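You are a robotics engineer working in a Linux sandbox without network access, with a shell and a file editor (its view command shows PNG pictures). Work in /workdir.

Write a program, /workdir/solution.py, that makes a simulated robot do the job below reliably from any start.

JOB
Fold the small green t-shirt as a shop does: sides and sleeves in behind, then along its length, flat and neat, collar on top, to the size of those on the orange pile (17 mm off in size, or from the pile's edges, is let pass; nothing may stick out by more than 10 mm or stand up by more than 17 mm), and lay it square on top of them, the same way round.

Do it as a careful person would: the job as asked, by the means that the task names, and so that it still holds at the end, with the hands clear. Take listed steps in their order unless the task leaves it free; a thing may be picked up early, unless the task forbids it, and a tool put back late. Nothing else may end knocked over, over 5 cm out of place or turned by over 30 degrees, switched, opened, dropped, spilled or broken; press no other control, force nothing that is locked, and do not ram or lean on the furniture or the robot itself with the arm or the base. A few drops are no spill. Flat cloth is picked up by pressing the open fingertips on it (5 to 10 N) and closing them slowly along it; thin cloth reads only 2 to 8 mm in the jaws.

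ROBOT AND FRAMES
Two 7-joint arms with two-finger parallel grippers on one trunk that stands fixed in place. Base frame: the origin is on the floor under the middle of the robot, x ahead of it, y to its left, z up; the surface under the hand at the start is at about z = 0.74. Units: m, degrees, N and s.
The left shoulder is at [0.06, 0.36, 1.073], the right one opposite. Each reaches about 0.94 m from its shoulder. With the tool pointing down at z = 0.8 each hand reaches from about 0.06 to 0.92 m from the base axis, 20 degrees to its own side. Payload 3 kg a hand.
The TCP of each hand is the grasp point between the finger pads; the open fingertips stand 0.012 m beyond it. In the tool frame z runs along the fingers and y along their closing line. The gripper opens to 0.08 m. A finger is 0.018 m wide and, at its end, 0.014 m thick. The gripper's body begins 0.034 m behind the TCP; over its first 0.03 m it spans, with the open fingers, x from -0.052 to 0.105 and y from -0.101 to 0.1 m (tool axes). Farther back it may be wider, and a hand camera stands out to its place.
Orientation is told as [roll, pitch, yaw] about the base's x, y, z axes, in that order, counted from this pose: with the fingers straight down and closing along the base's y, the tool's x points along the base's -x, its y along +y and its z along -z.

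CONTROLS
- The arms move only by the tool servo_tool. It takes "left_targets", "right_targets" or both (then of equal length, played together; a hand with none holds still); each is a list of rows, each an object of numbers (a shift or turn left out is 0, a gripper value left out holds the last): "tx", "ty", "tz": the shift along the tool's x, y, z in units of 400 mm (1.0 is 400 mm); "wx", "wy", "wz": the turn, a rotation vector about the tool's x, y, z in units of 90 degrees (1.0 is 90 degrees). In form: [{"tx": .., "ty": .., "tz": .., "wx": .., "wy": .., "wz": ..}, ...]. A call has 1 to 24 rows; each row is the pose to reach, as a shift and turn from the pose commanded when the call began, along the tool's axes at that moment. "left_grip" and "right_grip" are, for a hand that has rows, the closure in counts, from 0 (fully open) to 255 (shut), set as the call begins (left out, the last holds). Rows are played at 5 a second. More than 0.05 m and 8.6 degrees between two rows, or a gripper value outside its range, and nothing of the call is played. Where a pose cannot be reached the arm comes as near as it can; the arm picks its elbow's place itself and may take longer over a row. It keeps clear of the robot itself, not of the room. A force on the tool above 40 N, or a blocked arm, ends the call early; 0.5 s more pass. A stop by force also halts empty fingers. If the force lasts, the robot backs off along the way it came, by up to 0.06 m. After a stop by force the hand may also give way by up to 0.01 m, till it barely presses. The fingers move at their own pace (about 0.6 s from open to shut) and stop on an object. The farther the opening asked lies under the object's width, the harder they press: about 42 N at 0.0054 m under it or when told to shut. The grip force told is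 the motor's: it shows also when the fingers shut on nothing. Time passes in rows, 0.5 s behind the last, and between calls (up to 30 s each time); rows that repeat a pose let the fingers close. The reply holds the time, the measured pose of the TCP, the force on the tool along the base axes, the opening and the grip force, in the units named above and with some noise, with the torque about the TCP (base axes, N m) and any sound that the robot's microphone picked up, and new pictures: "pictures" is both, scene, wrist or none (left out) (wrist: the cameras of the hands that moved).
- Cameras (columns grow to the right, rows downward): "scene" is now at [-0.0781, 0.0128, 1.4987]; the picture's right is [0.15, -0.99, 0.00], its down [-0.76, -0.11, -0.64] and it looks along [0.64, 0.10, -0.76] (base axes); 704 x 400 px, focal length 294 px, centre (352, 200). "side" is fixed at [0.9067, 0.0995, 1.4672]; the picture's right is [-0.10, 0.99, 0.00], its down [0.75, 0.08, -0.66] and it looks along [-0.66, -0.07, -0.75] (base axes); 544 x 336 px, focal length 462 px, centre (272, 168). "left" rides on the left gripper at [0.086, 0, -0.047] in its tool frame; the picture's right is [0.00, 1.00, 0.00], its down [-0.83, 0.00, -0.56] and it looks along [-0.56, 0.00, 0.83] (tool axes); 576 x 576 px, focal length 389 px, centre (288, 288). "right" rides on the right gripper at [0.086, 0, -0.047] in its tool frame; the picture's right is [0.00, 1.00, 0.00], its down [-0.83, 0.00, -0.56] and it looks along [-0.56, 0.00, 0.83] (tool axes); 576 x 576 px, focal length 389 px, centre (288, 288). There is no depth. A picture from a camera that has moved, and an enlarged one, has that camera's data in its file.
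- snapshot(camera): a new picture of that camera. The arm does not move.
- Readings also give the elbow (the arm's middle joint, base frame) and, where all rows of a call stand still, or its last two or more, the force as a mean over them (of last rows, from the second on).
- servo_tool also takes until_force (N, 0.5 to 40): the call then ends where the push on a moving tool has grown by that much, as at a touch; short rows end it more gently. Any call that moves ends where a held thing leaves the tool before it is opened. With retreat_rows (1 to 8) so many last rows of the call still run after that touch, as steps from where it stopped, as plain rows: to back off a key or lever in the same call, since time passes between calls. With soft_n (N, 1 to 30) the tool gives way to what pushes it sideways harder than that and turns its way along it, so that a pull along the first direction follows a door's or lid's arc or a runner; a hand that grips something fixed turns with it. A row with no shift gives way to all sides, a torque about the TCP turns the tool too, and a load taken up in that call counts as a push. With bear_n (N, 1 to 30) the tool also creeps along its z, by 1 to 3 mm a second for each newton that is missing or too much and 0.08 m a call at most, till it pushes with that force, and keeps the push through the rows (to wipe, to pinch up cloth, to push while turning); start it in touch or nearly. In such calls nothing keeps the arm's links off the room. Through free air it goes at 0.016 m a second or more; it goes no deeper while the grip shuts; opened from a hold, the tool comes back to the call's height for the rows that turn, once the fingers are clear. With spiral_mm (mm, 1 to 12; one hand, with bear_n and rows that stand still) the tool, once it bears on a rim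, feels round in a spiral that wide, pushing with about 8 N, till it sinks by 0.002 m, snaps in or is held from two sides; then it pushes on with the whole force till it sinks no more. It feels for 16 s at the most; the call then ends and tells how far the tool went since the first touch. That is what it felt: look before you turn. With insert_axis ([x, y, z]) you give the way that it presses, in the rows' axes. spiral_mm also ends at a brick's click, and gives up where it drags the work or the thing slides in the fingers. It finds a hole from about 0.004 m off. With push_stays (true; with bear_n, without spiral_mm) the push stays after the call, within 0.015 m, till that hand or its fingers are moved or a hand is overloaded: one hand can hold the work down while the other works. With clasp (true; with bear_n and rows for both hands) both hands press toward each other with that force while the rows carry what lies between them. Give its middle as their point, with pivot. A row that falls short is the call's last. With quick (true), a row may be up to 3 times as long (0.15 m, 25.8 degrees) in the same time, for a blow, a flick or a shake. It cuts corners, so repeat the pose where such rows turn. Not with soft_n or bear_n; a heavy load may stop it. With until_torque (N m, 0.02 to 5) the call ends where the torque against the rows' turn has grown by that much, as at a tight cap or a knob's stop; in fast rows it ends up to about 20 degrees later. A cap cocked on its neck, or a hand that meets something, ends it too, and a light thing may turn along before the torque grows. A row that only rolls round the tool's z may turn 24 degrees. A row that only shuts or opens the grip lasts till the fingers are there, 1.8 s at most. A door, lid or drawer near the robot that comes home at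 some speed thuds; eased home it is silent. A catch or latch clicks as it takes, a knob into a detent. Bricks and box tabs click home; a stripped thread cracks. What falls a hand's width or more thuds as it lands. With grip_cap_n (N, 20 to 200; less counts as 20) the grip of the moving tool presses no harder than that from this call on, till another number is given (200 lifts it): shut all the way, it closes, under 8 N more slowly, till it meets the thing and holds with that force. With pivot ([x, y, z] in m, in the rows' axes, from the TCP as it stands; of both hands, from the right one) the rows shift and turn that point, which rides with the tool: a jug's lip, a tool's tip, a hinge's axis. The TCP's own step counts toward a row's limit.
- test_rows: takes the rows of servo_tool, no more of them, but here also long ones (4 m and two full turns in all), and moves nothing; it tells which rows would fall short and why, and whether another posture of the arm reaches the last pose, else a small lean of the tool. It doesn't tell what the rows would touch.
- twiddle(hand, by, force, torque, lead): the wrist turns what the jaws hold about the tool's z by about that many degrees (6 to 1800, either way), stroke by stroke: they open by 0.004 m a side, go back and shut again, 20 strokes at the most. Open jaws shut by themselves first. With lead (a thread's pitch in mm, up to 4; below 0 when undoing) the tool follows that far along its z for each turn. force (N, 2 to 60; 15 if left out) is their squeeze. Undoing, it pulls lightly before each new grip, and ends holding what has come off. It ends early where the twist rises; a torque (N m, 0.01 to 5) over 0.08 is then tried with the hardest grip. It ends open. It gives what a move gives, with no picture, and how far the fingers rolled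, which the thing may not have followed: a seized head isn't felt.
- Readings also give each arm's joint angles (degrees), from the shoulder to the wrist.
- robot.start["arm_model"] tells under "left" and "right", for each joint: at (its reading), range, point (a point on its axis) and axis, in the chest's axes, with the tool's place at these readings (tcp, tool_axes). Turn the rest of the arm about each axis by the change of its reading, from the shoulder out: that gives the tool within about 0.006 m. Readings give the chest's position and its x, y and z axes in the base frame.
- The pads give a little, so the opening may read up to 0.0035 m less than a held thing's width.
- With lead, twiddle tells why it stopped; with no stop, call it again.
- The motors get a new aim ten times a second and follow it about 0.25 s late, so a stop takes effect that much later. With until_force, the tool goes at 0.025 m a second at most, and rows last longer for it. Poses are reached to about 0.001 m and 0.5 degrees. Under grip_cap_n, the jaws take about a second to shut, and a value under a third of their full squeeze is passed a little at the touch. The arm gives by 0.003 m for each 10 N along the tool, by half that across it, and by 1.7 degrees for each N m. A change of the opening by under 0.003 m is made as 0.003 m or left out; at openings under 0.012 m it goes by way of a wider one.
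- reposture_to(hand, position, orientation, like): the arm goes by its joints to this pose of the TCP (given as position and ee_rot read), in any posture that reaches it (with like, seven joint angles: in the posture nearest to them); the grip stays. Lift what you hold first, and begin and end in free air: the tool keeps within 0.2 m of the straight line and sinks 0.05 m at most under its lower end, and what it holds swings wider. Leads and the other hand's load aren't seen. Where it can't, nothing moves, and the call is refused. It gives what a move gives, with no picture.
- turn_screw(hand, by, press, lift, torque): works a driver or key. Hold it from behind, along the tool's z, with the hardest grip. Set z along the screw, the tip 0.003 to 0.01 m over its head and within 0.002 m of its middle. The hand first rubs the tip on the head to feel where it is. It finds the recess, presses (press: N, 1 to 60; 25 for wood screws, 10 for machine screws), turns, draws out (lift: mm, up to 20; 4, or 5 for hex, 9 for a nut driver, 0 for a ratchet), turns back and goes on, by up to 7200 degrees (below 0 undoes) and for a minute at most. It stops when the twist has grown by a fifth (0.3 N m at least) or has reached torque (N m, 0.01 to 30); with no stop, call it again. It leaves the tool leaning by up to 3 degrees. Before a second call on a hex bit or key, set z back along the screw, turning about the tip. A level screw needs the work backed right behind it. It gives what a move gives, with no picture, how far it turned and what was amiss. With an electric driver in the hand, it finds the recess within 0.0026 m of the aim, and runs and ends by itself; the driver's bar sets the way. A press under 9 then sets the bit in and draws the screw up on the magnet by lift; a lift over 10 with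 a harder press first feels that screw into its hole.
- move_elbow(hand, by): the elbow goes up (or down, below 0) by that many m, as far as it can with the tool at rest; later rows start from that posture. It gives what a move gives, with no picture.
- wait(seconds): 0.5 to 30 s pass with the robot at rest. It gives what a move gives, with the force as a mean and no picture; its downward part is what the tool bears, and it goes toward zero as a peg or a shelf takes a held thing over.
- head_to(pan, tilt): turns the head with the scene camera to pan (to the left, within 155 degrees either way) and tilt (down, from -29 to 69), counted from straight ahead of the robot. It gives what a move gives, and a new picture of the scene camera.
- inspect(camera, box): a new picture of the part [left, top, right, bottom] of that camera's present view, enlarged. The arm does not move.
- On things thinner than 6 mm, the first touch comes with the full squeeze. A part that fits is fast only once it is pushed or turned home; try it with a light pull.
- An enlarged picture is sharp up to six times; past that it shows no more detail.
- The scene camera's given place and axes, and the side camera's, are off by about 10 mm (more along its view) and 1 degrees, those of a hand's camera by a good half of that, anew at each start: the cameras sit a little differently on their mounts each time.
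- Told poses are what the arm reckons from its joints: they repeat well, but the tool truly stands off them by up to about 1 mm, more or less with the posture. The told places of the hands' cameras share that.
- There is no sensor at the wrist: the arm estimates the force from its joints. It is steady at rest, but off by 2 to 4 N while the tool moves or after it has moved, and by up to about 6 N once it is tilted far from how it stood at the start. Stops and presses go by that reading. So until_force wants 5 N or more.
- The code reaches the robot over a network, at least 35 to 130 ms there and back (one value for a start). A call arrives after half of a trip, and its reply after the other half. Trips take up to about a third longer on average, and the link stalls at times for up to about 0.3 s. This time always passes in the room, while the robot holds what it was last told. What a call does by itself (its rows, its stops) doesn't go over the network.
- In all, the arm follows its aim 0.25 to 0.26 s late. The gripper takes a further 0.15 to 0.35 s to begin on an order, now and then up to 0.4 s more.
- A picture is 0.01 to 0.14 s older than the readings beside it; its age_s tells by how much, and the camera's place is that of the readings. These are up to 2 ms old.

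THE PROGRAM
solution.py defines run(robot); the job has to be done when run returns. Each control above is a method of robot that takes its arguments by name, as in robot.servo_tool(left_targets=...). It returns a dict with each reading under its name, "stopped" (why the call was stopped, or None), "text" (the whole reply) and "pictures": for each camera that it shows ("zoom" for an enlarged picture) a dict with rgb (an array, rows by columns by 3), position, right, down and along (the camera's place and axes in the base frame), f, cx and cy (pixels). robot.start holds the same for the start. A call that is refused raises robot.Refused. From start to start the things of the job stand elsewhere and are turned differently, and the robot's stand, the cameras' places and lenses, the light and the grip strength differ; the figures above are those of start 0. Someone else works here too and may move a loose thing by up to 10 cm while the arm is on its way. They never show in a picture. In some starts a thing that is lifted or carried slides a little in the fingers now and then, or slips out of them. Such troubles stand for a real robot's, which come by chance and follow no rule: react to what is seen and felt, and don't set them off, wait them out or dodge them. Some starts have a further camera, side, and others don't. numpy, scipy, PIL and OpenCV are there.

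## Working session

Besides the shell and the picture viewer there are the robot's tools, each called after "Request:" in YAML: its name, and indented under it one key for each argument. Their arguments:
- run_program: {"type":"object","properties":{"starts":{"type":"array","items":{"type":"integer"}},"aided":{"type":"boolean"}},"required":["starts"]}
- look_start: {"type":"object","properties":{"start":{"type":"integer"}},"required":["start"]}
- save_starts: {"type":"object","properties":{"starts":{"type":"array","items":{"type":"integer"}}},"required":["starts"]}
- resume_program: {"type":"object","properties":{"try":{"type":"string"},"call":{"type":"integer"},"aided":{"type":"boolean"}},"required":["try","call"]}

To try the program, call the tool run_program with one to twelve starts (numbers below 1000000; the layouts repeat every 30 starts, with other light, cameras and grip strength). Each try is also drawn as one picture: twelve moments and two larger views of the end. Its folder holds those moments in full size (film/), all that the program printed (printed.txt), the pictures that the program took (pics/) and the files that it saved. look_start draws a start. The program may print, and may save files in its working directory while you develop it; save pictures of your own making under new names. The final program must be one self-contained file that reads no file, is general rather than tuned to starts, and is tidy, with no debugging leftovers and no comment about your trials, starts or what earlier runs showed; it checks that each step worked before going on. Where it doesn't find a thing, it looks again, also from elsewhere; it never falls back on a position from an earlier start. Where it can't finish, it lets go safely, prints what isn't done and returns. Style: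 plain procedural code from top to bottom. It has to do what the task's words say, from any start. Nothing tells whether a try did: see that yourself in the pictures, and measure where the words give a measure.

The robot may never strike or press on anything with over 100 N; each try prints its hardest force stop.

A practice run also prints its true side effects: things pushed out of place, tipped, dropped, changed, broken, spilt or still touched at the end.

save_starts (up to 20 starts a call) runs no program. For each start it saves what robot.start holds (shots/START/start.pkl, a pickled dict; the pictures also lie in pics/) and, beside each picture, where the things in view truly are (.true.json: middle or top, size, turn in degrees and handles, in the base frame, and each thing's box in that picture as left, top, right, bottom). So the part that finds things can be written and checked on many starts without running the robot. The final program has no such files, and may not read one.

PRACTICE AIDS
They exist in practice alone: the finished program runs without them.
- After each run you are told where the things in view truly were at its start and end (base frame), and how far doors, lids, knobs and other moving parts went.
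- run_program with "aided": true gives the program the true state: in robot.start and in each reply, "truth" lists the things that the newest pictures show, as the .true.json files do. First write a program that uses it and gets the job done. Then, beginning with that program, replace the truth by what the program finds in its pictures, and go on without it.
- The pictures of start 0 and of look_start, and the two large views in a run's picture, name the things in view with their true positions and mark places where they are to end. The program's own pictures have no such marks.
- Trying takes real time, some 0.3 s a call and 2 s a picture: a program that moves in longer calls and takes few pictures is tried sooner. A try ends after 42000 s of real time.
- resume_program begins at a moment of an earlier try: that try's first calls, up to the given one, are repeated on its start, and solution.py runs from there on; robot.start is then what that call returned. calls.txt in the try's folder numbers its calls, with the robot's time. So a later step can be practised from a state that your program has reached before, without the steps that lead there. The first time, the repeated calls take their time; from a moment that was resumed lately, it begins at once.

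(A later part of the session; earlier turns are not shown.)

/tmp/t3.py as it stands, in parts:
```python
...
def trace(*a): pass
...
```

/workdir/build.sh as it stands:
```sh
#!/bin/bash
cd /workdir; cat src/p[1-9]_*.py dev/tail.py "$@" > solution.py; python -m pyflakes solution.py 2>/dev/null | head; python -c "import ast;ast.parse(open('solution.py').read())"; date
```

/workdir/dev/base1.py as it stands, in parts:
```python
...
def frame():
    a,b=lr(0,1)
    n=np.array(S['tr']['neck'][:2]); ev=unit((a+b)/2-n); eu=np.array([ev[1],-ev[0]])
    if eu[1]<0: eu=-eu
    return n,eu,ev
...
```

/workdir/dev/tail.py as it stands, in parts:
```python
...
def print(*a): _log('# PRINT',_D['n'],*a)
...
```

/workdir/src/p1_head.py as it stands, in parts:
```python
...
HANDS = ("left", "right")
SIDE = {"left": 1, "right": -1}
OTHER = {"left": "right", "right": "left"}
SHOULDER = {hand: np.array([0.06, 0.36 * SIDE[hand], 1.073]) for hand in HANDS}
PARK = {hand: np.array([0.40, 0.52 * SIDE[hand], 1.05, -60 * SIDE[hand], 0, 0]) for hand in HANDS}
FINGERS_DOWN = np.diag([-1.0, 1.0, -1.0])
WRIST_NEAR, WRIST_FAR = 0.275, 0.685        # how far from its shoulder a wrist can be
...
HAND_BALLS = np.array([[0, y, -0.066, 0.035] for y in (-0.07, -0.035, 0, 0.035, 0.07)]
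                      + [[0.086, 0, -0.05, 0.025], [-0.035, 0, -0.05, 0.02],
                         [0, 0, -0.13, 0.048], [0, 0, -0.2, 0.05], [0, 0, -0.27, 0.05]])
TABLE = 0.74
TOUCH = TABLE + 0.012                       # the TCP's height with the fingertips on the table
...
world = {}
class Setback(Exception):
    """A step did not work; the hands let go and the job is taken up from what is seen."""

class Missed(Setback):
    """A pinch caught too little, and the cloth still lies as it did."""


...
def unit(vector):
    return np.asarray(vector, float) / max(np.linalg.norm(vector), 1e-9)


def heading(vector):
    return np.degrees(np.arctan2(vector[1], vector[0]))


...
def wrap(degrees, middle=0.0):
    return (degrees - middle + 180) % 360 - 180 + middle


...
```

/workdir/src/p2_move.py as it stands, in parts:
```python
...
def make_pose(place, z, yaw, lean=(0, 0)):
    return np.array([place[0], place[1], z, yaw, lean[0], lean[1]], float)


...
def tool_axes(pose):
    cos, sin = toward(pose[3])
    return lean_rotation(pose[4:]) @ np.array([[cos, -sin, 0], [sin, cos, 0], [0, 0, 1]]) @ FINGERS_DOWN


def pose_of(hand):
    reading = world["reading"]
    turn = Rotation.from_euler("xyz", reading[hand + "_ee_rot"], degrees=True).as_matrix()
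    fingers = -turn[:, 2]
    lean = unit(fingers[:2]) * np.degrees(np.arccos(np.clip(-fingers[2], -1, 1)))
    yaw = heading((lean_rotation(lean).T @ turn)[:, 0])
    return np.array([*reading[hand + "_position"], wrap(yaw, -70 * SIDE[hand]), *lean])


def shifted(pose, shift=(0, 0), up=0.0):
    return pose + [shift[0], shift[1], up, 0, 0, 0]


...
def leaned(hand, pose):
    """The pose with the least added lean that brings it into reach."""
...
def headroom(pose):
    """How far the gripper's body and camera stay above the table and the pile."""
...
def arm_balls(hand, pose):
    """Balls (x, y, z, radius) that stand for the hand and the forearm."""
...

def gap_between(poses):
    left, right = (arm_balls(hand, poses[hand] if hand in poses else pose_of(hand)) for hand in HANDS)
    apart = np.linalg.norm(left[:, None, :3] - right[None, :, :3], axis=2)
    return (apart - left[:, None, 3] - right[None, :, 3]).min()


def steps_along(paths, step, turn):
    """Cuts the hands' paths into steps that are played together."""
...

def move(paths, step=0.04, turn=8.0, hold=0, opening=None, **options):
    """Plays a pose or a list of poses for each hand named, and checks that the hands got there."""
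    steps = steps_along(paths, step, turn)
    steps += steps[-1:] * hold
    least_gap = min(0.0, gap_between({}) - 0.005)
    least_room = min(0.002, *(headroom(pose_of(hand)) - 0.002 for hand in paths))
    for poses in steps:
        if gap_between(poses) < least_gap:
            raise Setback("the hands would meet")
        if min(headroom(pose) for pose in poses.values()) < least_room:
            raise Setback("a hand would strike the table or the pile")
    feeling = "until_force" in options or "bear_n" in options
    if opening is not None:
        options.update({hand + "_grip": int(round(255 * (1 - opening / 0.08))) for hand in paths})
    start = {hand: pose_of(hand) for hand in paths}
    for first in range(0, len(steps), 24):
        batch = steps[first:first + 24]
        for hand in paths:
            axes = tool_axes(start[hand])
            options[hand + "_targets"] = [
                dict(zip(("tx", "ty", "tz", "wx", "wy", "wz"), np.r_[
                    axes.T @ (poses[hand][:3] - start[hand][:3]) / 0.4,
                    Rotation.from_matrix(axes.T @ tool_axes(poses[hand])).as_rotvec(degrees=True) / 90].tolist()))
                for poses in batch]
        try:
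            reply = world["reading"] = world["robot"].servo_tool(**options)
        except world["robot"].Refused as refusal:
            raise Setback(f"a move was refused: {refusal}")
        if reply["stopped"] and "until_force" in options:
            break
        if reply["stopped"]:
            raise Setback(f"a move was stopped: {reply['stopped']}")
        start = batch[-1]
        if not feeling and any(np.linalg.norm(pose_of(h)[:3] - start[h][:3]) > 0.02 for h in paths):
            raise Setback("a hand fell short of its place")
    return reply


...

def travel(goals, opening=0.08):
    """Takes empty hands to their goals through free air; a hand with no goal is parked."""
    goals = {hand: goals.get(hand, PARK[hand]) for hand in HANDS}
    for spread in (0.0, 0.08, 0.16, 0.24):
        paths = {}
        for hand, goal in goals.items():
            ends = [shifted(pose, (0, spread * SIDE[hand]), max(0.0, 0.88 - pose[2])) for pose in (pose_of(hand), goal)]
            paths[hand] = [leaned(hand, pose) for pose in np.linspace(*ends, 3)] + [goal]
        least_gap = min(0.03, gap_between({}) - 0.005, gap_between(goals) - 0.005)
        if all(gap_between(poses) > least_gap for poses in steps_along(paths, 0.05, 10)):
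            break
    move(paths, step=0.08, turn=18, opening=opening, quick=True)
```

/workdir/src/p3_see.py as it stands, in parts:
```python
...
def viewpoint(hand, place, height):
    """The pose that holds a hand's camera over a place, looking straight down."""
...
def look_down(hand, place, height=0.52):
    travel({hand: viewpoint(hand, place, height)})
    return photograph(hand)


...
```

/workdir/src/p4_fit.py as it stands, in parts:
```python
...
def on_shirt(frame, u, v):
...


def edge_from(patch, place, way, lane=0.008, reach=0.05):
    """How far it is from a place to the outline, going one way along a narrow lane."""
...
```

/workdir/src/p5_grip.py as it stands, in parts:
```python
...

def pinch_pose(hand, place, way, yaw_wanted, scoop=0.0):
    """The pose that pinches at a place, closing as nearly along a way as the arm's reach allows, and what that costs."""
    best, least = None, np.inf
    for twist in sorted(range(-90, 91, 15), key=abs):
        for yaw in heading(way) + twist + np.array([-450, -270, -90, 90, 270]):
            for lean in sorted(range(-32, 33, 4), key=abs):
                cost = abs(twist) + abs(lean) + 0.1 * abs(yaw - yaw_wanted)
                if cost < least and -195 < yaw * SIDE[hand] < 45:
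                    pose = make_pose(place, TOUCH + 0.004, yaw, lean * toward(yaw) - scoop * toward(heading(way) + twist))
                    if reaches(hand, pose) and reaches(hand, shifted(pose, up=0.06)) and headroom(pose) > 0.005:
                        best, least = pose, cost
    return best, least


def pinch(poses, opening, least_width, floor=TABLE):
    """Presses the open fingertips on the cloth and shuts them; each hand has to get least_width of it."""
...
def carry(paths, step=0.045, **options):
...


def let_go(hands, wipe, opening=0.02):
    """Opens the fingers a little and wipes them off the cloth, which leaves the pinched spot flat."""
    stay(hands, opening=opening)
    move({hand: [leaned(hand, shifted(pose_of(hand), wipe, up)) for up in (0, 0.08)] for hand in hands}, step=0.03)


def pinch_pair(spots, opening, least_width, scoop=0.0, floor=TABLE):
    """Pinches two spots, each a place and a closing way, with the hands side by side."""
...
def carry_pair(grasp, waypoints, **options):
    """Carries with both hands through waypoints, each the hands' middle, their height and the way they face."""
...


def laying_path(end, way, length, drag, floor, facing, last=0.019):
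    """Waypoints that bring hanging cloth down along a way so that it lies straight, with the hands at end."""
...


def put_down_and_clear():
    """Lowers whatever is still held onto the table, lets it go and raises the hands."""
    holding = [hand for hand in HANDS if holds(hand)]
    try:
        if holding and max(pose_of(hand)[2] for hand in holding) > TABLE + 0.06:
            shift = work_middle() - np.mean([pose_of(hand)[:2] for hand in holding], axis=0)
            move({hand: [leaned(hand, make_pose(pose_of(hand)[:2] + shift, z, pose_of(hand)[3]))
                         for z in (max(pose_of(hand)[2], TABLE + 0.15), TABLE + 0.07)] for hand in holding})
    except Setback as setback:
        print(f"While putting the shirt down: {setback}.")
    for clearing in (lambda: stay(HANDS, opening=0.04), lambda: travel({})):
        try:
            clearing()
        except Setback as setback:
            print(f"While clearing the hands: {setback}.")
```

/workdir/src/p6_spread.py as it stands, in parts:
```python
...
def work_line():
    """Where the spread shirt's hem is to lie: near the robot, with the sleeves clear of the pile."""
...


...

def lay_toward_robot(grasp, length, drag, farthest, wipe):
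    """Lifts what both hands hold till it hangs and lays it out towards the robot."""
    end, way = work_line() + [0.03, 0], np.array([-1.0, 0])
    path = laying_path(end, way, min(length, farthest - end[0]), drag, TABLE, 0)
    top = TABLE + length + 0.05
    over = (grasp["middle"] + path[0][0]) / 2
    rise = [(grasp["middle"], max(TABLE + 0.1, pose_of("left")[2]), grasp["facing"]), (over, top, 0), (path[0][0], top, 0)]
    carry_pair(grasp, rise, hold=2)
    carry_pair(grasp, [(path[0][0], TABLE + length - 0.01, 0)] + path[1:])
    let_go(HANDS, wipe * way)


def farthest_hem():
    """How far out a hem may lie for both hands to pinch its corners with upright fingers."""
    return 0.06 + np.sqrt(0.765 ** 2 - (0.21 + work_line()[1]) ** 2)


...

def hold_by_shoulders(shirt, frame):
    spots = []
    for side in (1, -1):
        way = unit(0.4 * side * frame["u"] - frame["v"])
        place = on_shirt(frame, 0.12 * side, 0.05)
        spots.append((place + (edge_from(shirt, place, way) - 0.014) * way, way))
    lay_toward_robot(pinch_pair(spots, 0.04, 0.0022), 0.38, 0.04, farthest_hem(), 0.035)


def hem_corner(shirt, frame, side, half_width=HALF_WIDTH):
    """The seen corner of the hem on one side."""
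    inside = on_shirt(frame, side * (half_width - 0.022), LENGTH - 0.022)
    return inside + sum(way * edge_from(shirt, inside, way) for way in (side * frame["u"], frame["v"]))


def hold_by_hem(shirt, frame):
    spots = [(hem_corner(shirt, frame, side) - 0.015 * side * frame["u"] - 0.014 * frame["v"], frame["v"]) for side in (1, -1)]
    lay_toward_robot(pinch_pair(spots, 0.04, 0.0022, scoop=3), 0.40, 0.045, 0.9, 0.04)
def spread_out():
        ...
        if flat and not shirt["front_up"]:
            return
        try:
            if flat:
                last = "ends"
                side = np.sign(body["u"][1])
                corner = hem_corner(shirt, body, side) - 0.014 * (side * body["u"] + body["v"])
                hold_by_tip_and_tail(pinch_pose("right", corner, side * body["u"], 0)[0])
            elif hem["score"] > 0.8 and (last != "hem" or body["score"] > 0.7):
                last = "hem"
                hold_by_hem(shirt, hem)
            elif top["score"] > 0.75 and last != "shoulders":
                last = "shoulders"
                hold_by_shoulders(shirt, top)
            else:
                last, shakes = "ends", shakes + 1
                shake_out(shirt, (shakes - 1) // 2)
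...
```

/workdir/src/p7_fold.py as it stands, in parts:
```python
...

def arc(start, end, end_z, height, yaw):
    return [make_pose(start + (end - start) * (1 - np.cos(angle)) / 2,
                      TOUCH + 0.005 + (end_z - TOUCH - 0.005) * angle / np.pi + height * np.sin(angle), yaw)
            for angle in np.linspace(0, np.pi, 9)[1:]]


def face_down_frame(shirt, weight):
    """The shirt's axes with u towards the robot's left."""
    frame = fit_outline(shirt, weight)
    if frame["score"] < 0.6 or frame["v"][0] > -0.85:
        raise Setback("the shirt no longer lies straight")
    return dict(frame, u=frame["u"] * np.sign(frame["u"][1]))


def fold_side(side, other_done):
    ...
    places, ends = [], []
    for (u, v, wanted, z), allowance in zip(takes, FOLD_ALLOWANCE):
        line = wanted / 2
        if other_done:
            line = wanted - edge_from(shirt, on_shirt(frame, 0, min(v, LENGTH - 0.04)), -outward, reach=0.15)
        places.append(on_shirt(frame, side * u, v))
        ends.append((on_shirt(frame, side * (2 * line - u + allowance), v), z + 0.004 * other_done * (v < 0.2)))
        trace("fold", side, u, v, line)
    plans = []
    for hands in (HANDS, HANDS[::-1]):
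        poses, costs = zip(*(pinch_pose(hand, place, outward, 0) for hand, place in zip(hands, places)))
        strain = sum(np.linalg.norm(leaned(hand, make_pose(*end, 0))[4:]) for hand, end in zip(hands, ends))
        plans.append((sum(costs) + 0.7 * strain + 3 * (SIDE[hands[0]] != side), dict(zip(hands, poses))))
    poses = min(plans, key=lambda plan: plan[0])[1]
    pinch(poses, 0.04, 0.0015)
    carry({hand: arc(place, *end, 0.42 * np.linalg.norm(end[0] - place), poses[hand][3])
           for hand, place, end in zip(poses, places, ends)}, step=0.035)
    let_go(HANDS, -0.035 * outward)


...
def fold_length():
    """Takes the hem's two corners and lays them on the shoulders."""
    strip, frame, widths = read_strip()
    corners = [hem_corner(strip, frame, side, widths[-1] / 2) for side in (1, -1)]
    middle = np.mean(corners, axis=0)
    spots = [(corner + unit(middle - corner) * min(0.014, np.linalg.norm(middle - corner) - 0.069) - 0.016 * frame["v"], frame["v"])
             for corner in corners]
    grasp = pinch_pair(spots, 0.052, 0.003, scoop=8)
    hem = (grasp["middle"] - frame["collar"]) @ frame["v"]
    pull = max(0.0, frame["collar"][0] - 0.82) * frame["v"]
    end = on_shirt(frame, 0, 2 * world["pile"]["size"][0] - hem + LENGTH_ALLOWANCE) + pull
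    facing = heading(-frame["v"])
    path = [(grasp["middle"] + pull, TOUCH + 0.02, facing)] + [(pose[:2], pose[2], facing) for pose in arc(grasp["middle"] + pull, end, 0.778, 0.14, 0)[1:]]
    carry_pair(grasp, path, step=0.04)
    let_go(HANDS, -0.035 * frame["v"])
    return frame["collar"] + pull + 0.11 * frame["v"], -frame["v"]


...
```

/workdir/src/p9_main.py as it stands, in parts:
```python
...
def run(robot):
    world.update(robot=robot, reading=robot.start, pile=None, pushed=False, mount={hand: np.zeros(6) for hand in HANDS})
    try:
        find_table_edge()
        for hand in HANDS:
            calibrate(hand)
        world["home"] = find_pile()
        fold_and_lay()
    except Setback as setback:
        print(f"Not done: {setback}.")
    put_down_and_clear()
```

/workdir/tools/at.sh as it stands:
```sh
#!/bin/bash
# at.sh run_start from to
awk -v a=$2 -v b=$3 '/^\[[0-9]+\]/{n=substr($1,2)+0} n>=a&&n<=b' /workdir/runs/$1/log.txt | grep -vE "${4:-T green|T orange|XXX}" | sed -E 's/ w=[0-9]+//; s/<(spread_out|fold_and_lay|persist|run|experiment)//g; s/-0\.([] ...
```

```bash
cd /workdir && python - <<'E'
p='src/p2_move.py'; s=open(p).read()
s=s.replace("wrap(yaw, -70 * SIDE[hand]), *lean])","wrap(yaw, world[\"yaw\"][hand]), *lean])")
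s=s.replace('''        if reply["stopped"] and "until_force" in options:
            break
''','''        for hand in paths:
            world["yaw"][hand] = min(batch, key=lambda poses: np.linalg.norm(
                np.r_[poses[hand][:3] - pose_of(hand)[:3], 0.1 * (tool_axes(poses[hand]) - tool_axes(pose_of(hand))).ravel()]))[hand][3]
        if reply["stopped"] and "until_force" in options:
            break
''')
s=s.replace('''def travel(goals''','''def straighten(hand):
    """Brings an arm whose elbow has wandered back into its upright posture, with the hand where it is."""
    pose, joints = pose_of(hand), world["reading"][hand + "_joint angles"]
    bearing = heading(pose[:2] - SHOULDER[hand][:2])
    if abs(joints[2]) > 40:
        try:
            world["reading"] = world["robot"].reposture_to(
                hand=hand, position=pose[:3].tolist(), orientation=world["reading"][hand + "_ee_rot"],
                like=[bearing, 10, 0, joints[3], 0, 50, float(np.clip(bearing - pose[3], -200, 110))])
        except world["robot"].Refused as refusal:
            trace("refused", refusal)


def travel(goals''')
open(p,'w').write(s)
p='src/p9_main.py'; s=open(p).read()
s=s.replace("pushed=False, mount","pushed=False, yaw=dict.fromkeys(HANDS, 0.0),\n                 mount")
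open(p,'w').write(s)
E
cat > dev/x2.py <<'E'
def rows_to(paths, step=0.04, turn=8):
    steps=steps_along(paths,step,turn); o={}
    for hand in paths:
        st=pose_of(hand); axes=tool_axes(st)
        o[hand+"_targets"]=[dict(zip(("tx","ty","tz","wx","wy","wz"),np.r_[axes.T@(p[hand][:3]-st[:3])/0.4,Rotation.from_matrix(axes.T@tool_axes(p[hand])).as_rotvec(degrees=True)/90].tolist())) for p in steps]
    return o
def attempt(tag,f):
    try: f(); trace(tag,'ok')
    except Setback as e: trace(tag,e)
def experiment(robot):
    world.update(robot=robot, reading=robot.start, pile=None, pushed=False, yaw=dict.fromkeys(HANDS,0.0), mount={hand: np.zeros(6) for hand in HANDS})
    P=make_pose
    travel({'left':P((0.55,0.2),0.95,-90),'right':P((0.55,0.05),0.95,90)})
    r=robot.test_rows(**rows_to({'left':P((0.6,-0.15),0.95,-90),'right':P((0.6,-0.3),0.95,90)})); trace(r.keys(), r['text'])
    attempt('side',lambda: move({'left':P((0.6,-0.15),0.95,-90),'right':P((0.6,-0.3),0.95,90)}))
    attempt('back',lambda: move({'left':P((0.55,0.2),0.95,-90),'right':P((0.55,0.05),0.95,90)}))
    travel({})
    # fold geometry scan
    for far,near in (('right','left'),('left','right')):
      for z in (0.9,):
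        for xn,xf in ((0.40,0.68),(0.47,0.75)):
          for lean in (0,20):
            s=SIDE[far]
            y0=0.05
            g={far:leaned(far,P((xf,y0+s*0.1),z,0)),near:P((xn,y0+s*0.05),z,0,(lean*0.7,lean*0.7*s))}
            try: travel(g)
            except Setback as e: trace('travel',e); travel({}); continue
            for h in HANDS: straighten(h)
            try:
                r=robot.test_rows(**rows_to({near:shifted(g[near],(0,s*0.22))},0.01)); trace(far,xn,lean,[gap_between({near:shifted(g[near],(0,s*d))}) for d in (0,.05,.1,.15,.2)],r['text'][:300].replace('\n',' | '))
            except Exception as e: trace(e)
            travel({})
    for pose,h in ((viewpoint('left',(0.6,0.1),0.52),'left'),(PARK['right'],'right'),(P((0.6,0.0),0.9,100),'right')):
        travel({h:pose})
        world['reading']=robot.move_elbow(hand=h,by=-0.2)
        straighten(h)
        world['reading']=robot.move_elbow(hand=h,by=0.2)
E
./build.sh dev/x2.py
```

```text
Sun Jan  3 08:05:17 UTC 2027
```

Request:
run_program:
  starts: [31]

```text
start 31: the program ran to its end; ended at 93 s after 42 calls; force stops 0; side effects: none; picture: runs/018_start31/film.png
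truly, at the start (base frame, m): small green t-shirt middle [0.579, -0.043, 0.766], its own corners (two of the hem, then the upper outer ends) [[0.595, -0.053, 0.741], [0.573, 0.01, 0.741], [0.558, 0.05, 0.745], [0.63, -0.127, 0.741]], the middle of its top edge [0.6, 0.07, 0.741], 24% lying open; folded orange t-shirt middle [0.634, -0.336, 0.771], turned -93.0 degrees; folded orange t-shirt middle [0.644, -0.336, 0.75], turned -96.0 degrees
truly, at the end (base frame, m): small green t-shirt middle [0.579, -0.043, 0.766], its own corners (two of the hem, then the upper outer ends) [[0.595, -0.053, 0.741], [0.573, 0.01, 0.741], [0.558, 0.05, 0.745], [0.63, -0.127, 0.741]], the middle of its top edge [0.6, 0.07, 0.741], 24% lying open; folded orange t-shirt middle [0.634, -0.336, 0.771], turned -93.0 degrees; folded orange t-shirt middle [0.644, -0.336, 0.75], turned -96.0 degrees
```

```bash
cd /workdir && grep -E '^#|TXT' runs/018_start31/log.txt | cut -c1-420; tools/at.sh 018_start31 30 42 | grep -vE '^#|TXT' | sed -E 's/ l:.*//' | paste - - | cut -c1-150
```

```text
    TXT every row is in reach
# 2 dict_keys(['stopped', 'text', 'every row is in reach', 'pictures']) every row is in reach
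# 3 side ok
# 4 back ok
    TXT every row is in reach
# 8 right 0.4 0 [0.0687,0.0257,-0.0098,-0.0458,-0.0541] every row is in reach
    TXT every row is in reach
# 11 right 0.4 20 [0.1371,0.1128,0.0764,0.037,0.0068] every row is in reach
    TXT left hand would fall short: row 5, 6, 7, 8, 9, 10, 11, 12, 13, 14, 15, 16, 17, 18, 19, 20, 21, 22, 23 (row 5: the arm would meet the other arm; short by 0.004 m and 0.0 degrees; no clear posture reaches the last pose from here; it does with the tool 
# 14 right 0.47 0 [0.0609,0.0167,-0.021,-0.0701,-0.0767] left hand would fall short: row 5, 6, 7, 8, 9, 10, 11, 12, 13, 14, 15, 16, 17, 18, 19, 20, 21, 22, 23 (row 5: the arm would meet the other arm; short by 0.004 m and 0.0 degrees; no clear posture reaches the last pose from here; it does with the tool turned by [0.0, -15.0, 0.0] degrees about the base
    TXT every row is in reach
# 17 right 0.47 20 [0.1276,0.0928,0.0555,0.0114,-0.025] every row is in reach
    TXT every row is in reach
# 20 left 0.4 0 [0.0419,0.0019,-0.0287,-0.0436,-0.0207] every row is in reach
    TXT every row is in reach
# 23 left 0.4 20 [0.1275,0.0867,0.0469,0.0155,0.0003] every row is in reach
    TXT right hand would fall short: row 1, 2, 3, 4, 5, 6, 7, 8, 9, 10, 11, 12, 13, 14, 15, 16, 17, 18, 19, 20, 21, 22, 23 (row 1: the arm would meet the other arm; short by 0.005 m and 0.0 degrees; another posture of the arm reaches the last pose)
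# 26 left 0.47 0 [0.0298,-0.0126,-0.0511,-0.0675,-0.0313] right hand would fall short: row 1, 2, 3, 4, 5, 6, 7, 8, 9, 10, 11, 12, 13, 14, 15, 16, 17, 18, 19, 20, 21, 22, 23 (row 1: the arm would meet the other arm; short by 0.005 m and 0.0 degrees; another posture of the arm reaches the last pose)
    TXT every row is in reach
# 29 left 0.47 20 [0.1103,0.067,0.0229,-0.0145,-0.0327] every row is in reach
    TXT left hand out of reach, approached as far as the arm can: row 1
    TXT right hand out of reach, approached as far as the arm can: row 1
    TXT right hand out of reach, approached as far as the arm can: row 1
# END
[30] t=63.2 travel<<module>	    q [-11,-30,-14,151,-7,58,-79] [-13,-30,-12,151,-7,58,-80]
[31] t=65.8 travel<<module>	    q [27,-20,6,135,-26,39,-131] [-13,-30,-12,151,-7,59,-79]
[32] t=68.6 experiment<<module><_run_code<_run_module_as_main	    q [-55,-74,63,130,67,66,-193] [-13,-30,-12,151,-7,58,-80]
[33] t=73.3 straighten<<module><_run_code	    q [-60,61,121,129,-82,86,-102] [-13,-30,-12,151,-7,58,-80]
[34] t=75.2 experiment<<module><_run_code<_run_module_as_main	    q [-107,24,144,132,-47,48,-117] [-13,-30,-12,151,-7,58,-80]
[35] t=77.8 travel<<module>	    q [-145,50,126,148,-40,73,-51] [-13,-30,-12,151,-7,59,-80]
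[36] t=80.1 experiment<<module><_run_code<_run_module_as_main	    q [-145,50,126,148,-40,72,-52] [54,-76,-61,145,-58,94,-37]
[37] t=83.1 straighten<<module><_run_code	    q [-145,50,126,148,-40,72,-52] [-24,-29,-1,151,-1,58,-84]
[38] t=83.9 experiment<<module><_run_code<_run_module_as_main	    q [-145,50,126,148,-40,73,-52] [-24,-29,-1,151,-1,58,-84]
[39] t=86.7 travel<<module>	    q [-145,50,126,148,-40,72,-52] [11,31,25,104,-17,48,-55]
[40] t=88.9 experiment<<module><_run_code<_run_module_as_main	    q [-145,50,126,148,-40,72,-52] [-26,84,90,99,-84,89,-27]
[41] t=92.3 straighten<<module><_run_code	    q [-145,50,126,148,-40,72,-52] [32,29,2,104,-1,47,-66]
[42] t=93.2 experiment<<module><_run_code<_run_module_as_main	    q [-145,50,126,148,-40,72,-52] [32,29,2,104,-1,47,-66]
```

```bash
cd /workdir && tools/at.sh 018_start31 5 29 | grep -vE '^#|TXT|experiment' | sed -E 's/ F\[[^]]*\] w[0-9.]*//g; s/ t=[^ ]* [^ ]* / /' | paste - - | cut -c1-190; cat tools/ik.py | head -40
```

```text
[5] l:[0.3995,0.5208,1.05][0,0,-60] r:[0.4027,-0.5198,1.049][0,0,60] 	    q [-33,-29,7,151,4,58,-89] [-13,-29,-12,150,-7,58,-80]
[6] l:[0.4003,0.001,0.8985][0,0,0] r:[0.6779,-0.0489,0.8992][0,0,0] 	    q [-69,-17,117,137,25,38,29] [16,37,12,92,-10,52,32]
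[7] l:[0.4008,0.0004,0.8986][0,0,0] r:[0.678,-0.0491,0.8993][0,0,0] 	    q [43,7,3,138,0,34,47] [16,36,12,92,-10,52,32]
[9] l:[0.4005,0.5204,1.051][0,0,-60] r:[0.3975,-0.5187,1.05][0,0,60] 	    q [18,-38,-40,149,-26,64,-64] [-14,-30,-11,151,-6,58,-80]
[10] l:[0.4,0.0001,0.8969][-14,-14,2] r:[0.6787,-0.0499,0.899][0,0,0] 	    q [51,5,-5,151,-2,5,48] [15,37,14,92,-10,52,33]
[12] l:[0.3982,0.5204,1.05][0,0,-60] r:[0.4009,-0.52,1.05][0,0,60] 	    q [21,-40,-43,150,-29,65,-62] [-14,-30,-10,151,-6,58,-80]
[13] l:[0.4694,0.0004,0.8981][0,0,0] r:[0.7493,-0.0501,0.9003][0,0,0] 	    q [46,14,-5,128,1,38,40] [18,49,10,70,-8,61,28]
[15] l:[0.4008,0.5204,1.049][0,0,-60] r:[0.4009,-0.5201,1.05][0,0,60] 	    q [21,-39,-43,150,-28,64,-62] [-16,-29,-9,151,-5,58,-81]
[16] l:[0.4705,0.0005,0.9005][-14,-13,2] r:[0.7494,-0.0502,0.8985][0,0,0] 	    q [52,11,-8,141,16,9,28] [17,50,11,70,-10,62,29]
[18] l:[0.3987,0.519,1.05][0,0,-60] r:[0.4016,-0.5207,1.049][0,0,60] 	    q [21,-40,-43,150,-29,65,-62] [-17,-29,-8,151,-4,58,-82]
[19] l:[0.6811,0.1515,0.8984][0,0,0] r:[0.401,0.0984,0.8976][0,0,0] 	    q [42,33,-27,102,19,49,7] [15,23,39,122,-22,42,68]
[21] l:[0.3988,0.5192,1.051][0,0,-60] r:[0.4012,-0.5201,1.048][0,0,60] 	    q [21,-40,-43,150,-29,65,-61] [-14,-29,-11,151,-6,58,-80]
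[22] l:[0.6795,0.1499,0.898][0,0,0] r:[0.4001,0.1,0.9006][14,-14,-2] 	    q [43,33,-27,102,19,49,7] [21,17,29,134,-39,14,84]
[24] l:[0.3997,0.5204,1.05][0,0,-60] r:[0.3998,-0.5202,1.05][0,0,60] 	    q [22,-40,-44,150,-29,65,-61] [-14,-30,-11,151,-6,59,-80]
[25] l:[0.7488,0.1487,0.8994][0,0,0] r:[0.4715,0.0993,0.8977][0,0,0] 	    q [15,41,2,84,-2,55,18] [20,28,30,112,-20,46,61]
[27] l:[0.4004,0.52,1.051][0,0,-60] r:[0.4012,-0.5202,1.048][0,0,60] 	    q [-10,-30,-14,151,-8,59,-78] [-15,-29,-10,151,-5,58,-81]
[28] l:[0.7495,0.1495,0.9003][0,0,0] r:[0.468,0.1,0.899][14,-14,-1] 	    q [14,41,3,84,-3,55,19] [28,21,19,126,-26,15,67]
import pickle,numpy as np
from scipy.spatial.transform import Rotation as Rot
AM=pickle.load(open('/workdir/shots/0/start.pkl','rb'))['arm_model']
def rod(a,t):
    K=np.array([[0,-a[2],a[1]],[a[2],0,-a[0]],[-a[1],a[0],0]]);return np.eye(3)+np.sin(t)*K+(1-np.cos(t))*K@K
def fk(h,q):
    m=AM[h];R=np.eye(3);t=np.array([0,0,1.073]);P=[];A=[]
    for i in range(7):
        p=np.array(m['point'][i]);a=np.array(m['axis'][i]);a=a/np.linalg.norm(a)
        P.append(R@p+t);A.append(R@a)
        Q=rod(a,np.radians(q[i]-m['at'][i]));t=t+R@(p-Q@p);R=R@Q
    return R@np.array(m['tcp'])+t,R@np.array(m['tool_axes']).T,np.array(P),np.array(A)
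def ik(h,p,R,q,it=12,pull=0.03):
    m=AM[h];lo,hi=np.array(m['range']).T;q=np.array(q,float)
    for _ in range(it):
        x,Q,P,A=fk(h,q)
        e=np.r_[p-x,0.3*Rot.from_matrix(R@Q.T).as_rotvec()]
        J=np.r_[np.cross(A,x-P).T,0.3*A.T]
        Ji=J.T@np.linalg.inv(J@J.T+1e-4*np.eye(6))
        n=np.zeros(7);n[2]=-pull*np.radians(q[2]);n[4]=-pull*np.radians(q[4])
        dq=Ji@e+(np.eye(7)-Ji@J)@n
        q=np.clip(q+np.degrees(dq*min(1,0.3/(np.abs(dq).max()+1e-9))),np.maximum(lo,[-999,-999,-999,30,-999,-999,-999]),hi)
    x,Q,P,A=fk(h,q)
    return q,np.linalg.norm(p-x),np.degrees(Rot.from_matrix(R@Q.T).magnitude())
```

```bash
cd /workdir && python - <<'E'
p='src/p5_grip.py'; s=open(p).read()
s=s.replace("def pinch_pose(hand, place, way, yaw_wanted, scoop=0.0):","def pinch_pose(hand, place, way, yaw_wanted, scoop=0.0, lean_wanted=0):")
s=s.replace("cost = abs(twist) + abs(lean) + 0.1","cost = abs(twist) + abs(lean - lean_wanted) + 0.1")
open(p,'w').write(s)
p='src/p2_move.py'; s=open(p).read()
a=s.index("def move("); 
s=s[:a]+'''def rows_for(start, poses):
    axes = tool_axes(start)
    return [dict(zip(("tx", "ty", "tz", "wx", "wy", "wz"), np.r_[
        axes.T @ (pose[:3] - start[:3]) / 0.4, Rotation.from_matrix(axes.T @ tool_axes(pose)).as_rotvec(degrees=True) / 90].tolist()))
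        for pose in poses]


'''+s[a:]
a=s.index("            axes = tool_axes(start[hand])"); b=s.index("        try:\n            reply")
s=s[:a]+'''            options[hand + "_targets"] = rows_for(start[hand], [poses[hand] for poses in batch])\n'''+s[b:]
open(p,'w').write(s)
E
cat > dev/x3.py <<'E'
def experiment(robot):
    world.update(robot=robot, reading=robot.start, pile=None, pushed=False, yaw=dict.fromkeys(HANDS,0.0), mount={hand: np.zeros(6) for hand in HANDS})
    travel({})
    for h in HANDS:
        world['reading']=robot.reposture_to(hand=h,position=PARK[h][:3].tolist(),orientation=[0,0,PARK[h][3]],like=[25*SIDE[h],-29,0,151,0,58,85*SIDE[h]])
    for x0 in (0.39,0.45):
     for y0 in (0.05,0.11,0.17):
      for side in (1,-1):
        out=''
        for far in HANDS:
          near=OTHER[far]; out+=' | far=%s '%far[0]
          for lean,lat in ((0,0),(12,0),(20,0),(20,10),(28,10)):
            o=np.array([0,side*1.0])
            pl={far:np.array([x0+0.31,y0+side*0.21]),near:np.array([x0+0.018,y0+side*0.145])}
            en={far:np.array([x0+0.31,y0-side*0.005]),near:np.array([x0+0.018,y0+side*0.04])}
            paths={}
            for h in HANDS:
                p,c=pinch_pose(h,pl[h],o,0,0,lean*(h==near))
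                if p is None or c>40: paths=None; break
                A=arc(pl[h],en[h],0.765,0.42*np.linalg.norm(pl[h]-en[h]),p[3])
                for i,a in enumerate(A): a[4:]=p[4:]+[0,lat*(h==near)*SIDE[far]*min(1,(i+1)/4)]
                A+=[shifted(A[-1],-0.035*o),shifted(A[-1],-0.035*o,0.05)]
                paths[h]=[leaned(h,q) for q in [shifted(p,(0,0.12*SIDE[h]),0.13),shifted(p,up=0.06),p]+A]
            if not paths: out+='-'; continue
            r=robot.test_rows(**{h+'_targets':rows_for(pose_of(h),paths[h]) for h in HANDS})
            g=min(gap_between({h:paths[h][i] for h in HANDS}) for i in range(13))
            import re
            out+=(' ok' if 'every row' in r['text'] else ' X'+re.findall(r'row (\d+)',r['text'])[0]+('m' if 'meet' in r['text'] else '?'))+'(%d)'%(g*1000)
          if paths: out+=' L%d/%d'%(np.linalg.norm(paths[far][2][4:]),np.linalg.norm(paths[far][-3][4:]))
        trace(x0,y0,side,out)
E
./build.sh dev/x3.py
```

```text
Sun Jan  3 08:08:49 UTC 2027
```

Request:
run_program:
  starts: [31]
  aided: true

```text
start 31: the program ran to its end; ended at 11 s after 78 calls; force stops 0; side effects: none; picture: runs/019_start31/film.png
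truly, at the start (base frame, m): small green t-shirt middle [0.579, -0.043, 0.766], its own corners (two of the hem, then the upper outer ends) [[0.595, -0.053, 0.741], [0.573, 0.01, 0.741], [0.558, 0.05, 0.745], [0.63, -0.127, 0.741]], the middle of its top edge [0.6, 0.07, 0.741], 24% lying open; folded orange t-shirt middle [0.634, -0.336, 0.771], turned -93.0 degrees; folded orange t-shirt middle [0.644, -0.336, 0.75], turned -96.0 degrees
truly, at the end (base frame, m): small green t-shirt middle [0.579, -0.043, 0.766], its own corners (two of the hem, then the upper outer ends) [[0.595, -0.053, 0.741], [0.573, 0.01, 0.741], [0.558, 0.05, 0.745], [0.63, -0.127, 0.741]], the middle of its top edge [0.6, 0.07, 0.741], 24% lying open; folded orange t-shirt middle [0.634, -0.336, 0.771], turned -93.0 degrees; folded orange t-shirt middle [0.644, -0.336, 0.75], turned -96.0 degrees
```

```bash
cd /workdir && grep -E '^#' -A3 runs/019_start31/log.txt | grep -vE '^\[|TXT|^--' | cut -c1-420; tools/at.sh 019_start31 1 3
```

```text
# 8 0.39 0.05 1  | far=l  ok(12) ok(42) ok(71) ok(90) ok(90) L0/0 | far=r -----
    T green [[0.595,-0.053,0.741],[0.573,0.01,0.741],[0.558,0.05,0.745],[0.63,-0.127,0.741]] neck [0.6,0.07,0.741] top 0.813 corners [[0.476,0.013],[0.503,-0.108],[0.659,-0.151],[0.633,0.058]]
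# 13 0.39 0.05 -1  | far=l ----- | far=r  ok(27) ok(58) ok(85) ok(112) ok(112) L0/0
    T green [[0.595,-0.053,0.741],[0.573,0.01,0.741],[0.558,0.05,0.745],[0.63,-0.127,0.741]] neck [0.6,0.07,0.741] top 0.813 corners [[0.476,0.013],[0.503,-0.108],[0.659,-0.151],[0.633,0.058]]
# 18 0.39 0.11 1  | far=l  ok(2) ok(34) ok(64) ok(78) ok(78) L0/0 | far=r -----
    T green [[0.595,-0.053,0.741],[0.573,0.01,0.741],[0.558,0.05,0.745],[0.63,-0.127,0.741]] neck [0.6,0.07,0.741] top 0.813 corners [[0.476,0.013],[0.503,-0.108],[0.659,-0.151],[0.633,0.058]]
# 28 0.39 0.11 -1  | far=l  ok(3) ok(40) ok(62) ok(62) ok(62) L12/12 | far=r  ok(38) ok(75) ok(96) ok(116) ok(116) L0/10
    T green [[0.595,-0.053,0.741],[0.573,0.01,0.741],[0.558,0.05,0.745],[0.63,-0.127,0.741]] neck [0.6,0.07,0.741] top 0.813 corners [[0.476,0.013],[0.503,-0.108],[0.659,-0.151],[0.633,0.058]]
# 33 0.39 0.17 1  | far=l  ok(-5) ok(27) ok(59) ok(68) ok(68) L0/0 | far=r -----
    T green [[0.595,-0.053,0.741],[0.573,0.01,0.741],[0.558,0.05,0.745],[0.63,-0.127,0.741]] neck [0.6,0.07,0.741] top 0.813 corners [[0.476,0.013],[0.503,-0.108],[0.659,-0.151],[0.633,0.058]]
# 43 0.39 0.17 -1  | far=l  ok(7) ok(37) ok(66) ok(66) ok(66) L0/0 | far=r  ok(29) X12m(41) X12m(49) ok(56) ok(56) L0/26
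    T green [[0.595,-0.053,0.741],[0.573,0.01,0.741],[0.558,0.05,0.745],[0.63,-0.127,0.741]] neck [0.6,0.07,0.741] top 0.813 corners [[0.476,0.013],[0.503,-0.108],[0.659,-0.151],[0.633,0.058]]
# 48 0.45 0.05 1  | far=l  ok(-9) ok(14) ok(42) ok(64) ok(64) L0/2 | far=r -----
    T green [[0.595,-0.053,0.741],[0.573,0.01,0.741],[0.558,0.05,0.745],[0.63,-0.127,0.741]] neck [0.6,0.07,0.741] top 0.813 corners [[0.476,0.013],[0.503,-0.108],[0.659,-0.151],[0.633,0.058]]
# 53 0.45 0.05 -1  | far=l ----- | far=r  X10m(11) ok(42) ok(60) ok(80) ok(80) L0/18
    T green [[0.595,-0.053,0.741],[0.573,0.01,0.741],[0.558,0.05,0.745],[0.63,-0.127,0.741]] neck [0.6,0.07,0.741] top 0.813 corners [[0.476,0.013],[0.503,-0.108],[0.659,-0.151],[0.633,0.058]]
# 58 0.45 0.11 1  | far=l  ok(-22) ok(4) ok(31) ok(51) ok(51) L0/0 | far=r -----
    T green [[0.595,-0.053,0.741],[0.573,0.01,0.741],[0.558,0.05,0.745],[0.63,-0.127,0.741]] neck [0.6,0.07,0.741] top 0.813 corners [[0.476,0.013],[0.503,-0.108],[0.659,-0.151],[0.633,0.058]]
# 63 0.45 0.11 -1  | far=l ----- | far=r  X12m(5) X12m(18) X12m(27) X12?(32) X12?(32) L0/34
    T green [[0.595,-0.053,0.741],[0.573,0.01,0.741],[0.558,0.05,0.745],[0.63,-0.127,0.741]] neck [0.6,0.07,0.741] top 0.813 corners [[0.476,0.013],[0.503,-0.108],[0.659,-0.151],[0.633,0.058]]
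# 68 0.45 0.17 1  | far=l  ok(25) ok(25) ok(25) ok(40) ok(40) L0/0 | far=r -----
    T green [[0.595,-0.053,0.741],[0.573,0.01,0.741],[0.558,0.05,0.745],[0.63,-0.127,0.741]] neck [0.6,0.07,0.741] top 0.813 corners [[0.476,0.013],[0.503,-0.108],[0.659,-0.151],[0.633,0.058]]
# 78 0.45 0.17 -1  | far=l  X2?(-29) ok(2) ok(20) ok(20) ok(20) L20/20 | far=r  X10m(1) X10m(14) X10m(22) X10?(29) X10?(29) L4/77
# END
[1] t=2.3 travel<<module> l:[0.4001,0.5198,1.049][0,0,-60] F[0,-1,-2] w0.08 r:[0.3996,-0.5203,1.05][0,0,60] F[1,2,1] w0.08 
    q [-4,-31,-20,151,-12,59,-76] [2,-32,-26,151,-15,60,-73]
[2] t=4.9 experiment<<module><_run_code<_run_module_as_main l:[0.4002,0.5196,1.05][0,0,-60] F[0,1,-1] w0.08 r:[0.3992,-0.5205,1.05][0,0,60] F[2,0,0] w0.08 
    q [56,-80,-61,145,-61,97,-35] [1,-32,-26,151,-15,60,-72]
[3] t=6.4 experiment<<module><_run_code<_run_module_as_main l:[0.3998,0.5199,1.05][0,0,-60] F[-1,0,-1] w0.08 r:[0.3999,-0.5201,1.05][0,0,60] F[2,0,2] w0.08 
    q [56,-80,-61,145,-61,97,-35] [-24,-29,-1,151,-1,58,-84]
```

```bash
cd /workdir && python - <<'E'
p='src/p1_head.py'; s=open(p).read()
s=s.replace("FINGERS_DOWN =","PARK_JOINTS = [-25, -29, 0, 151, 0, 58, -85]\nFINGERS_DOWN =")
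s=s.replace('''class Missed(''','''class FellShort(Setback):
    """A hand did not get to where it was sent."""


class Missed(''')
open(p,'w').write(s)
p='src/p2_move.py'; s=open(p).read()
s=s.replace('''def gap_between(poses):
    left, right = (arm_balls(hand, poses[hand] if hand in poses else pose_of(hand)) for hand in HANDS)''','''def gap_between(poses, balls=None):
    left, right = (arm_balls(hand, poses[hand] if hand in poses else pose_of(hand))[:balls] for hand in HANDS)''')
s=s.replace("least_gap = min(0.0, gap_between({}) - 0.005)","least_gap = min(0.0, gap_between({}, len(HAND_BALLS)) - 0.005)")
s=s.replace("if gap_between(poses) < least_gap:","if gap_between(poses, len(HAND_BALLS)) < least_gap:")
s=s.replace('raise Setback("a hand fell short of its place")','raise FellShort("a hand fell short of its place")')
a=s.index("def straighten(")
s=s[:a]+'''def free_paths(goals):
    """Paths through free air that keep the arms apart."""
    least_gap = min(0.03, gap_between({}) - 0.005, gap_between(goals) - 0.005)
    for spread in (0.0, 0.08, 0.16, 0.24):
        paths = {}
        for hand, goal in goals.items():
            ends = [shifted(pose, (0, spread * SIDE[hand]), max(0.0, 0.88 - pose[2])) for pose in (pose_of(hand), goal)]
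            paths[hand] = [leaned(hand, pose) for pose in np.linspace(*ends, 3)] + [goal]
        if all(gap_between(poses) > least_gap for poses in steps_along(paths, 0.05, 10)):
            break
    return paths


def travel(goals, opening=0.08):
    """Takes empty hands to their goals, if need be by way of their parking places; a hand with no goal is parked."""
    goals = {hand: goals.get(hand, PARK[hand]) for hand in HANDS}
    try:
        move(free_paths(goals), step=0.08, turn=18, opening=opening, quick=True)
    except FellShort:
        park()
        move(free_paths(goals), opening=opening)


def park():
    """Parks the hands, nearer one first, and sets the elbows upright."""
    for hand in sorted(HANDS, key=lambda hand: pose_of(hand)[0]):
        try:
            move({hand: free_paths({hand: PARK[hand]})[hand]}, step=0.08, turn=18, opening=0.08, quick=True)
        except FellShort:
            pass
        try:
            world["reading"] = world["robot"].reposture_to(
                hand=hand, position=PARK[hand][:3].tolist(), orientation=[0, 0, PARK[hand][3]], like=PARK_JOINTS)
            world["yaw"][hand] = PARK[hand][3]
        except world["robot"].Refused as refusal:
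            print(f"The {hand} elbow stays as it is: {refusal}")


def elbows_wandered():
    return any(abs(world["reading"][hand + "_joint angles"][2]) > 45 for hand in HANDS)


def all_in_reach(paths):
    rows = {hand + "_targets": rows_for(pose_of(hand), path) for hand, path in paths.items()}
    return "every row is in reach" in world["robot"].test_rows(**rows)["text"]


'''
open(p,'w').write(s)
p='src/p3_see.py'; s=open(p).read()
s=s.replace('''    travel({hand: viewpoint(hand, place, height)})
''','''    if elbows_wandered():
        park()
    travel({hand: viewpoint(hand, place, height)})
''')
open(p,'w').write(s)
p='src/p5_grip.py'; s=open(p).read()
s=s.replace('''    move({hand: [leaned(hand, shifted(pose_of(hand), wipe, up)) for up in (0, 0.08)] for hand in hands}, step=0.03)
''','''    try:
        move({hand: [leaned(hand, shifted(pose_of(hand), wipe, up)) for up in (0, 0.06)] for hand in hands}, step=0.03)
    except FellShort:
        park()
''')
s=s.replace("lambda: travel({})):","park):")
open(p,'w').write(s)

p='src/p6_spread.py'; s=open(p).read()
a=s.index("def hold_by_shoulders("); b=s.index("def hem_corner(")
s=s[:a]+'''def hold_by_shoulders(shirt, frame):
    """Hangs the shirt from above its side seams and trails its hem over the table, which lays the hem flat."""
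    spots = []
    for side in (1, -1):
        way = unit(0.5 * side * frame["u"] - frame["v"])
        place = on_shirt(frame, 0.148 * side, 0.066)
        spots.append((place + (edge_from(shirt, place, way) - 0.014) * way, way))
    grasp = pinch_pair(spots, 0.04, 0.0019)
    grasp["span"] += 0.008
    end = work_line() - [0.035, 0]
    path = [(end + [back, 0], TABLE + up, 0) for back, up in ((0.46, 0.385), (0.37, 0.335), (0.07, 0.06), (0, 0.025))]
    lift_to(grasp, path[0])
    carry_pair(grasp, path[1:])
    let_go(HANDS, (-0.02, 0))


'''+s[b:]
a=s.index("def lay_toward_robot("); b=s.index("def farthest_hem(")
s=s[:a]+'''def lift_to(grasp, waypoint):
    place, z, _ = waypoint
    carry_pair(grasp, [(grasp["middle"], max(TABLE + 0.1, pose_of("left")[2]), grasp["facing"]),
                       ((grasp["middle"] + place) / 2, z + 0.03, 0), (place, z + 0.01, 0), waypoint], hold=2)


def lay_toward_robot(grasp, length, drag, farthest, wipe):
    """Lifts what both hands hold till it hangs and lays it out towards the robot."""
    end, way = work_line() + [0.03, 0], np.array([-1.0, 0])
    path = laying_path(end, way, min(length, farthest - end[0]), drag, TABLE, 0)
    lift_to(grasp, (path[0][0], TABLE + length + 0.03, 0))
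    carry_pair(grasp, [(path[0][0], TABLE + length - 0.01, 0)] + path[1:])
    let_go(HANDS, wipe * way)


'''+s[b:]
s=s.replace('elif hem["score"] > 0.8 and (last != "hem" or body["score"] > 0.7):','elif hem["score"] > (0.7 if last == "shoulders" and hem["v"][0] > 0.9 else 0.8) and (last != "hem" or body["score"] > 0.7):')
open(p,'w').write(s)

p='src/p7_fold.py'; s=open(p).read()
a=s.index("def arc("); b=s.index("def face_down_frame(")
s=s[:a]+'''def arc(start, end, end_z, height):
    """Places and heights on the arc that turns cloth over from start to end."""
    return [(start + (end - start) * (1 - np.cos(angle)) / 2, TOUCH + 0.005 + (end_z - TOUCH - 0.005) * angle / np.pi + height * np.sin(angle))
            for angle in np.linspace(0, np.pi, 9)[1:]]


def side_fold_paths(places, ends, outward):
    """For each hand its pinch and the arc after it. The hand at the hem leans back, to pass under the other arm."""
    plans = []
    for hands in (HANDS, HANDS[::-1]):
        for far_yaw in (0, -180 * SIDE[hands[0]]):
            paths, cost = {}, abs(far_yaw) / 20
            for hand, place, (end, z), yaw, lean in zip(hands, places, ends, (far_yaw, 0), (0, 20)):
                pose, strain = pinch_pose(hand, place, outward, yaw, lean_wanted=lean)
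                if pose is not None:
                    paths[hand] = [pose] + [leaned(hand, make_pose(*step, pose[3], pose[4:]))
                                            for step in arc(place, end, z, 0.42 * np.linalg.norm(end - place))]
                    cost += strain + 0.7 * np.linalg.norm((paths[hand][-1] - pose)[4:]) + 200 * (headroom(paths[hand][-1]) < 0.004)
            if len(paths) == 2:
                plans.append((cost, paths))
    plans = [paths for _, paths in sorted(plans, key=lambda plan: plan[0])]
    if not plans:
        raise Setback("a side of the shirt lies out of reach")
    approach = lambda hand, pose: [leaned(hand, shifted(pose, (0, 0.12 * SIDE[hand]), 0.13)), shifted(pose, up=0.06)]
    return next((paths for paths in plans if all_in_reach({hand: approach(hand, path[0]) + path for hand, path in paths.items()})), plans[0])


'''+s[b:]
a=s.index("    plans = []\n    for hands in (HANDS, HANDS[::-1]):\n        poses, costs"); b=s.index("    let_go(HANDS, -0.035 * outward)")
s=s[:a]+'''    paths = side_fold_paths(places, ends, outward)
    pinch({hand: path[0] for hand, path in paths.items()}, 0.04, 0.0015)
    carry({hand: path[1:] for hand, path in paths.items()}, step=0.035)
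'''+s[b:]
s=s.replace("[(pose[:2], pose[2], facing) for pose in arc(grasp[\"middle\"] + pull, end, 0.778, 0.14, 0)[1:]]","[(*step, facing) for step in arc(grasp[\"middle\"] + pull, end, 0.778, 0.14)[1:]]")
open(p,'w').write(s)
E
./build.sh; python tools/tops.py view/a.png '017_start32' 3 600 -5,-2 0.16; grep -E "T green" runs/017_start32/log.txt | tail -30 | uniq | cut -c1-220 | tail -8
```

```text
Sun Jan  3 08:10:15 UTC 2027
    T green [[0.776,0.019,0.785],[0.789,0.066,0.776],[0.7,0.009,0.752],[0.693,0.054,0.758]] neck [0.79,0.059,0.742] top 0.79 corners [[0.604,0.134],[0.608,-0.043],[0.782,-0.042],[0.776,0.133]]
    T green [[0.794,0.023,0.78],[0.805,0.062,0.763],[0.699,0.01,0.752],[0.692,0.054,0.758]] neck [0.79,0.058,0.742] top 0.784 corners [[0.603,0.134],[0.607,-0.043],[0.78,-0.042],[0.775,0.134]]
    T green [[0.817,0.023,0.749],[0.814,0.059,0.742],[0.7,0.01,0.752],[0.692,0.055,0.758]] neck [0.79,0.058,0.742] top 0.776 corners [[0.603,0.134],[0.607,-0.043],[0.825,-0.034],[0.82,0.122]]
    T green [[0.817,0.023,0.75],[0.814,0.059,0.742],[0.7,0.01,0.745],[0.692,0.055,0.756]] neck [0.79,0.058,0.742] top 0.776 corners [[0.604,0.133],[0.61,-0.042],[0.824,-0.034],[0.82,0.122]]
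    T green [[0.817,0.023,0.749],[0.813,0.06,0.742],[0.7,0.01,0.744],[0.692,0.056,0.756]] neck [0.79,0.058,0.742] top 0.776 corners [[0.604,0.134],[0.61,-0.042],[0.824,-0.034],[0.819,0.122]]
    T green [[0.414,0.081,0.752],[0.428,0.046,0.742],[0.517,0.136,0.743],[0.541,0.093,0.756]] neck [0.449,0.056,0.742] top 0.776 corners [[0.388,0.133],[0.446,-0.013],[0.649,0.052],[0.581,0.216]]
    T green [[0.389,0.144,0.752],[0.387,0.106,0.742],[0.506,0.147,0.743],[0.508,0.097,0.756]] neck [0.41,0.106,0.742] top 0.776 corners [[0.376,0.046],[0.585,0.013],[0.599,0.189],[0.389,0.202]]
    T green [[0.388,0.144,0.752],[0.386,0.107,0.742],[0.505,0.148,0.75],[0.508,0.098,0.759]] neck [0.41,0.106,0.742] top 0.774 corners [[0.375,0.045],[0.587,0.013],[0.601,0.189],[0.389,0.203]]
```

```bash
cd /workdir && python tools/looks.py view/a.png '017_start32' 4 460 5,9 0.235
```

```text
(no output)
```

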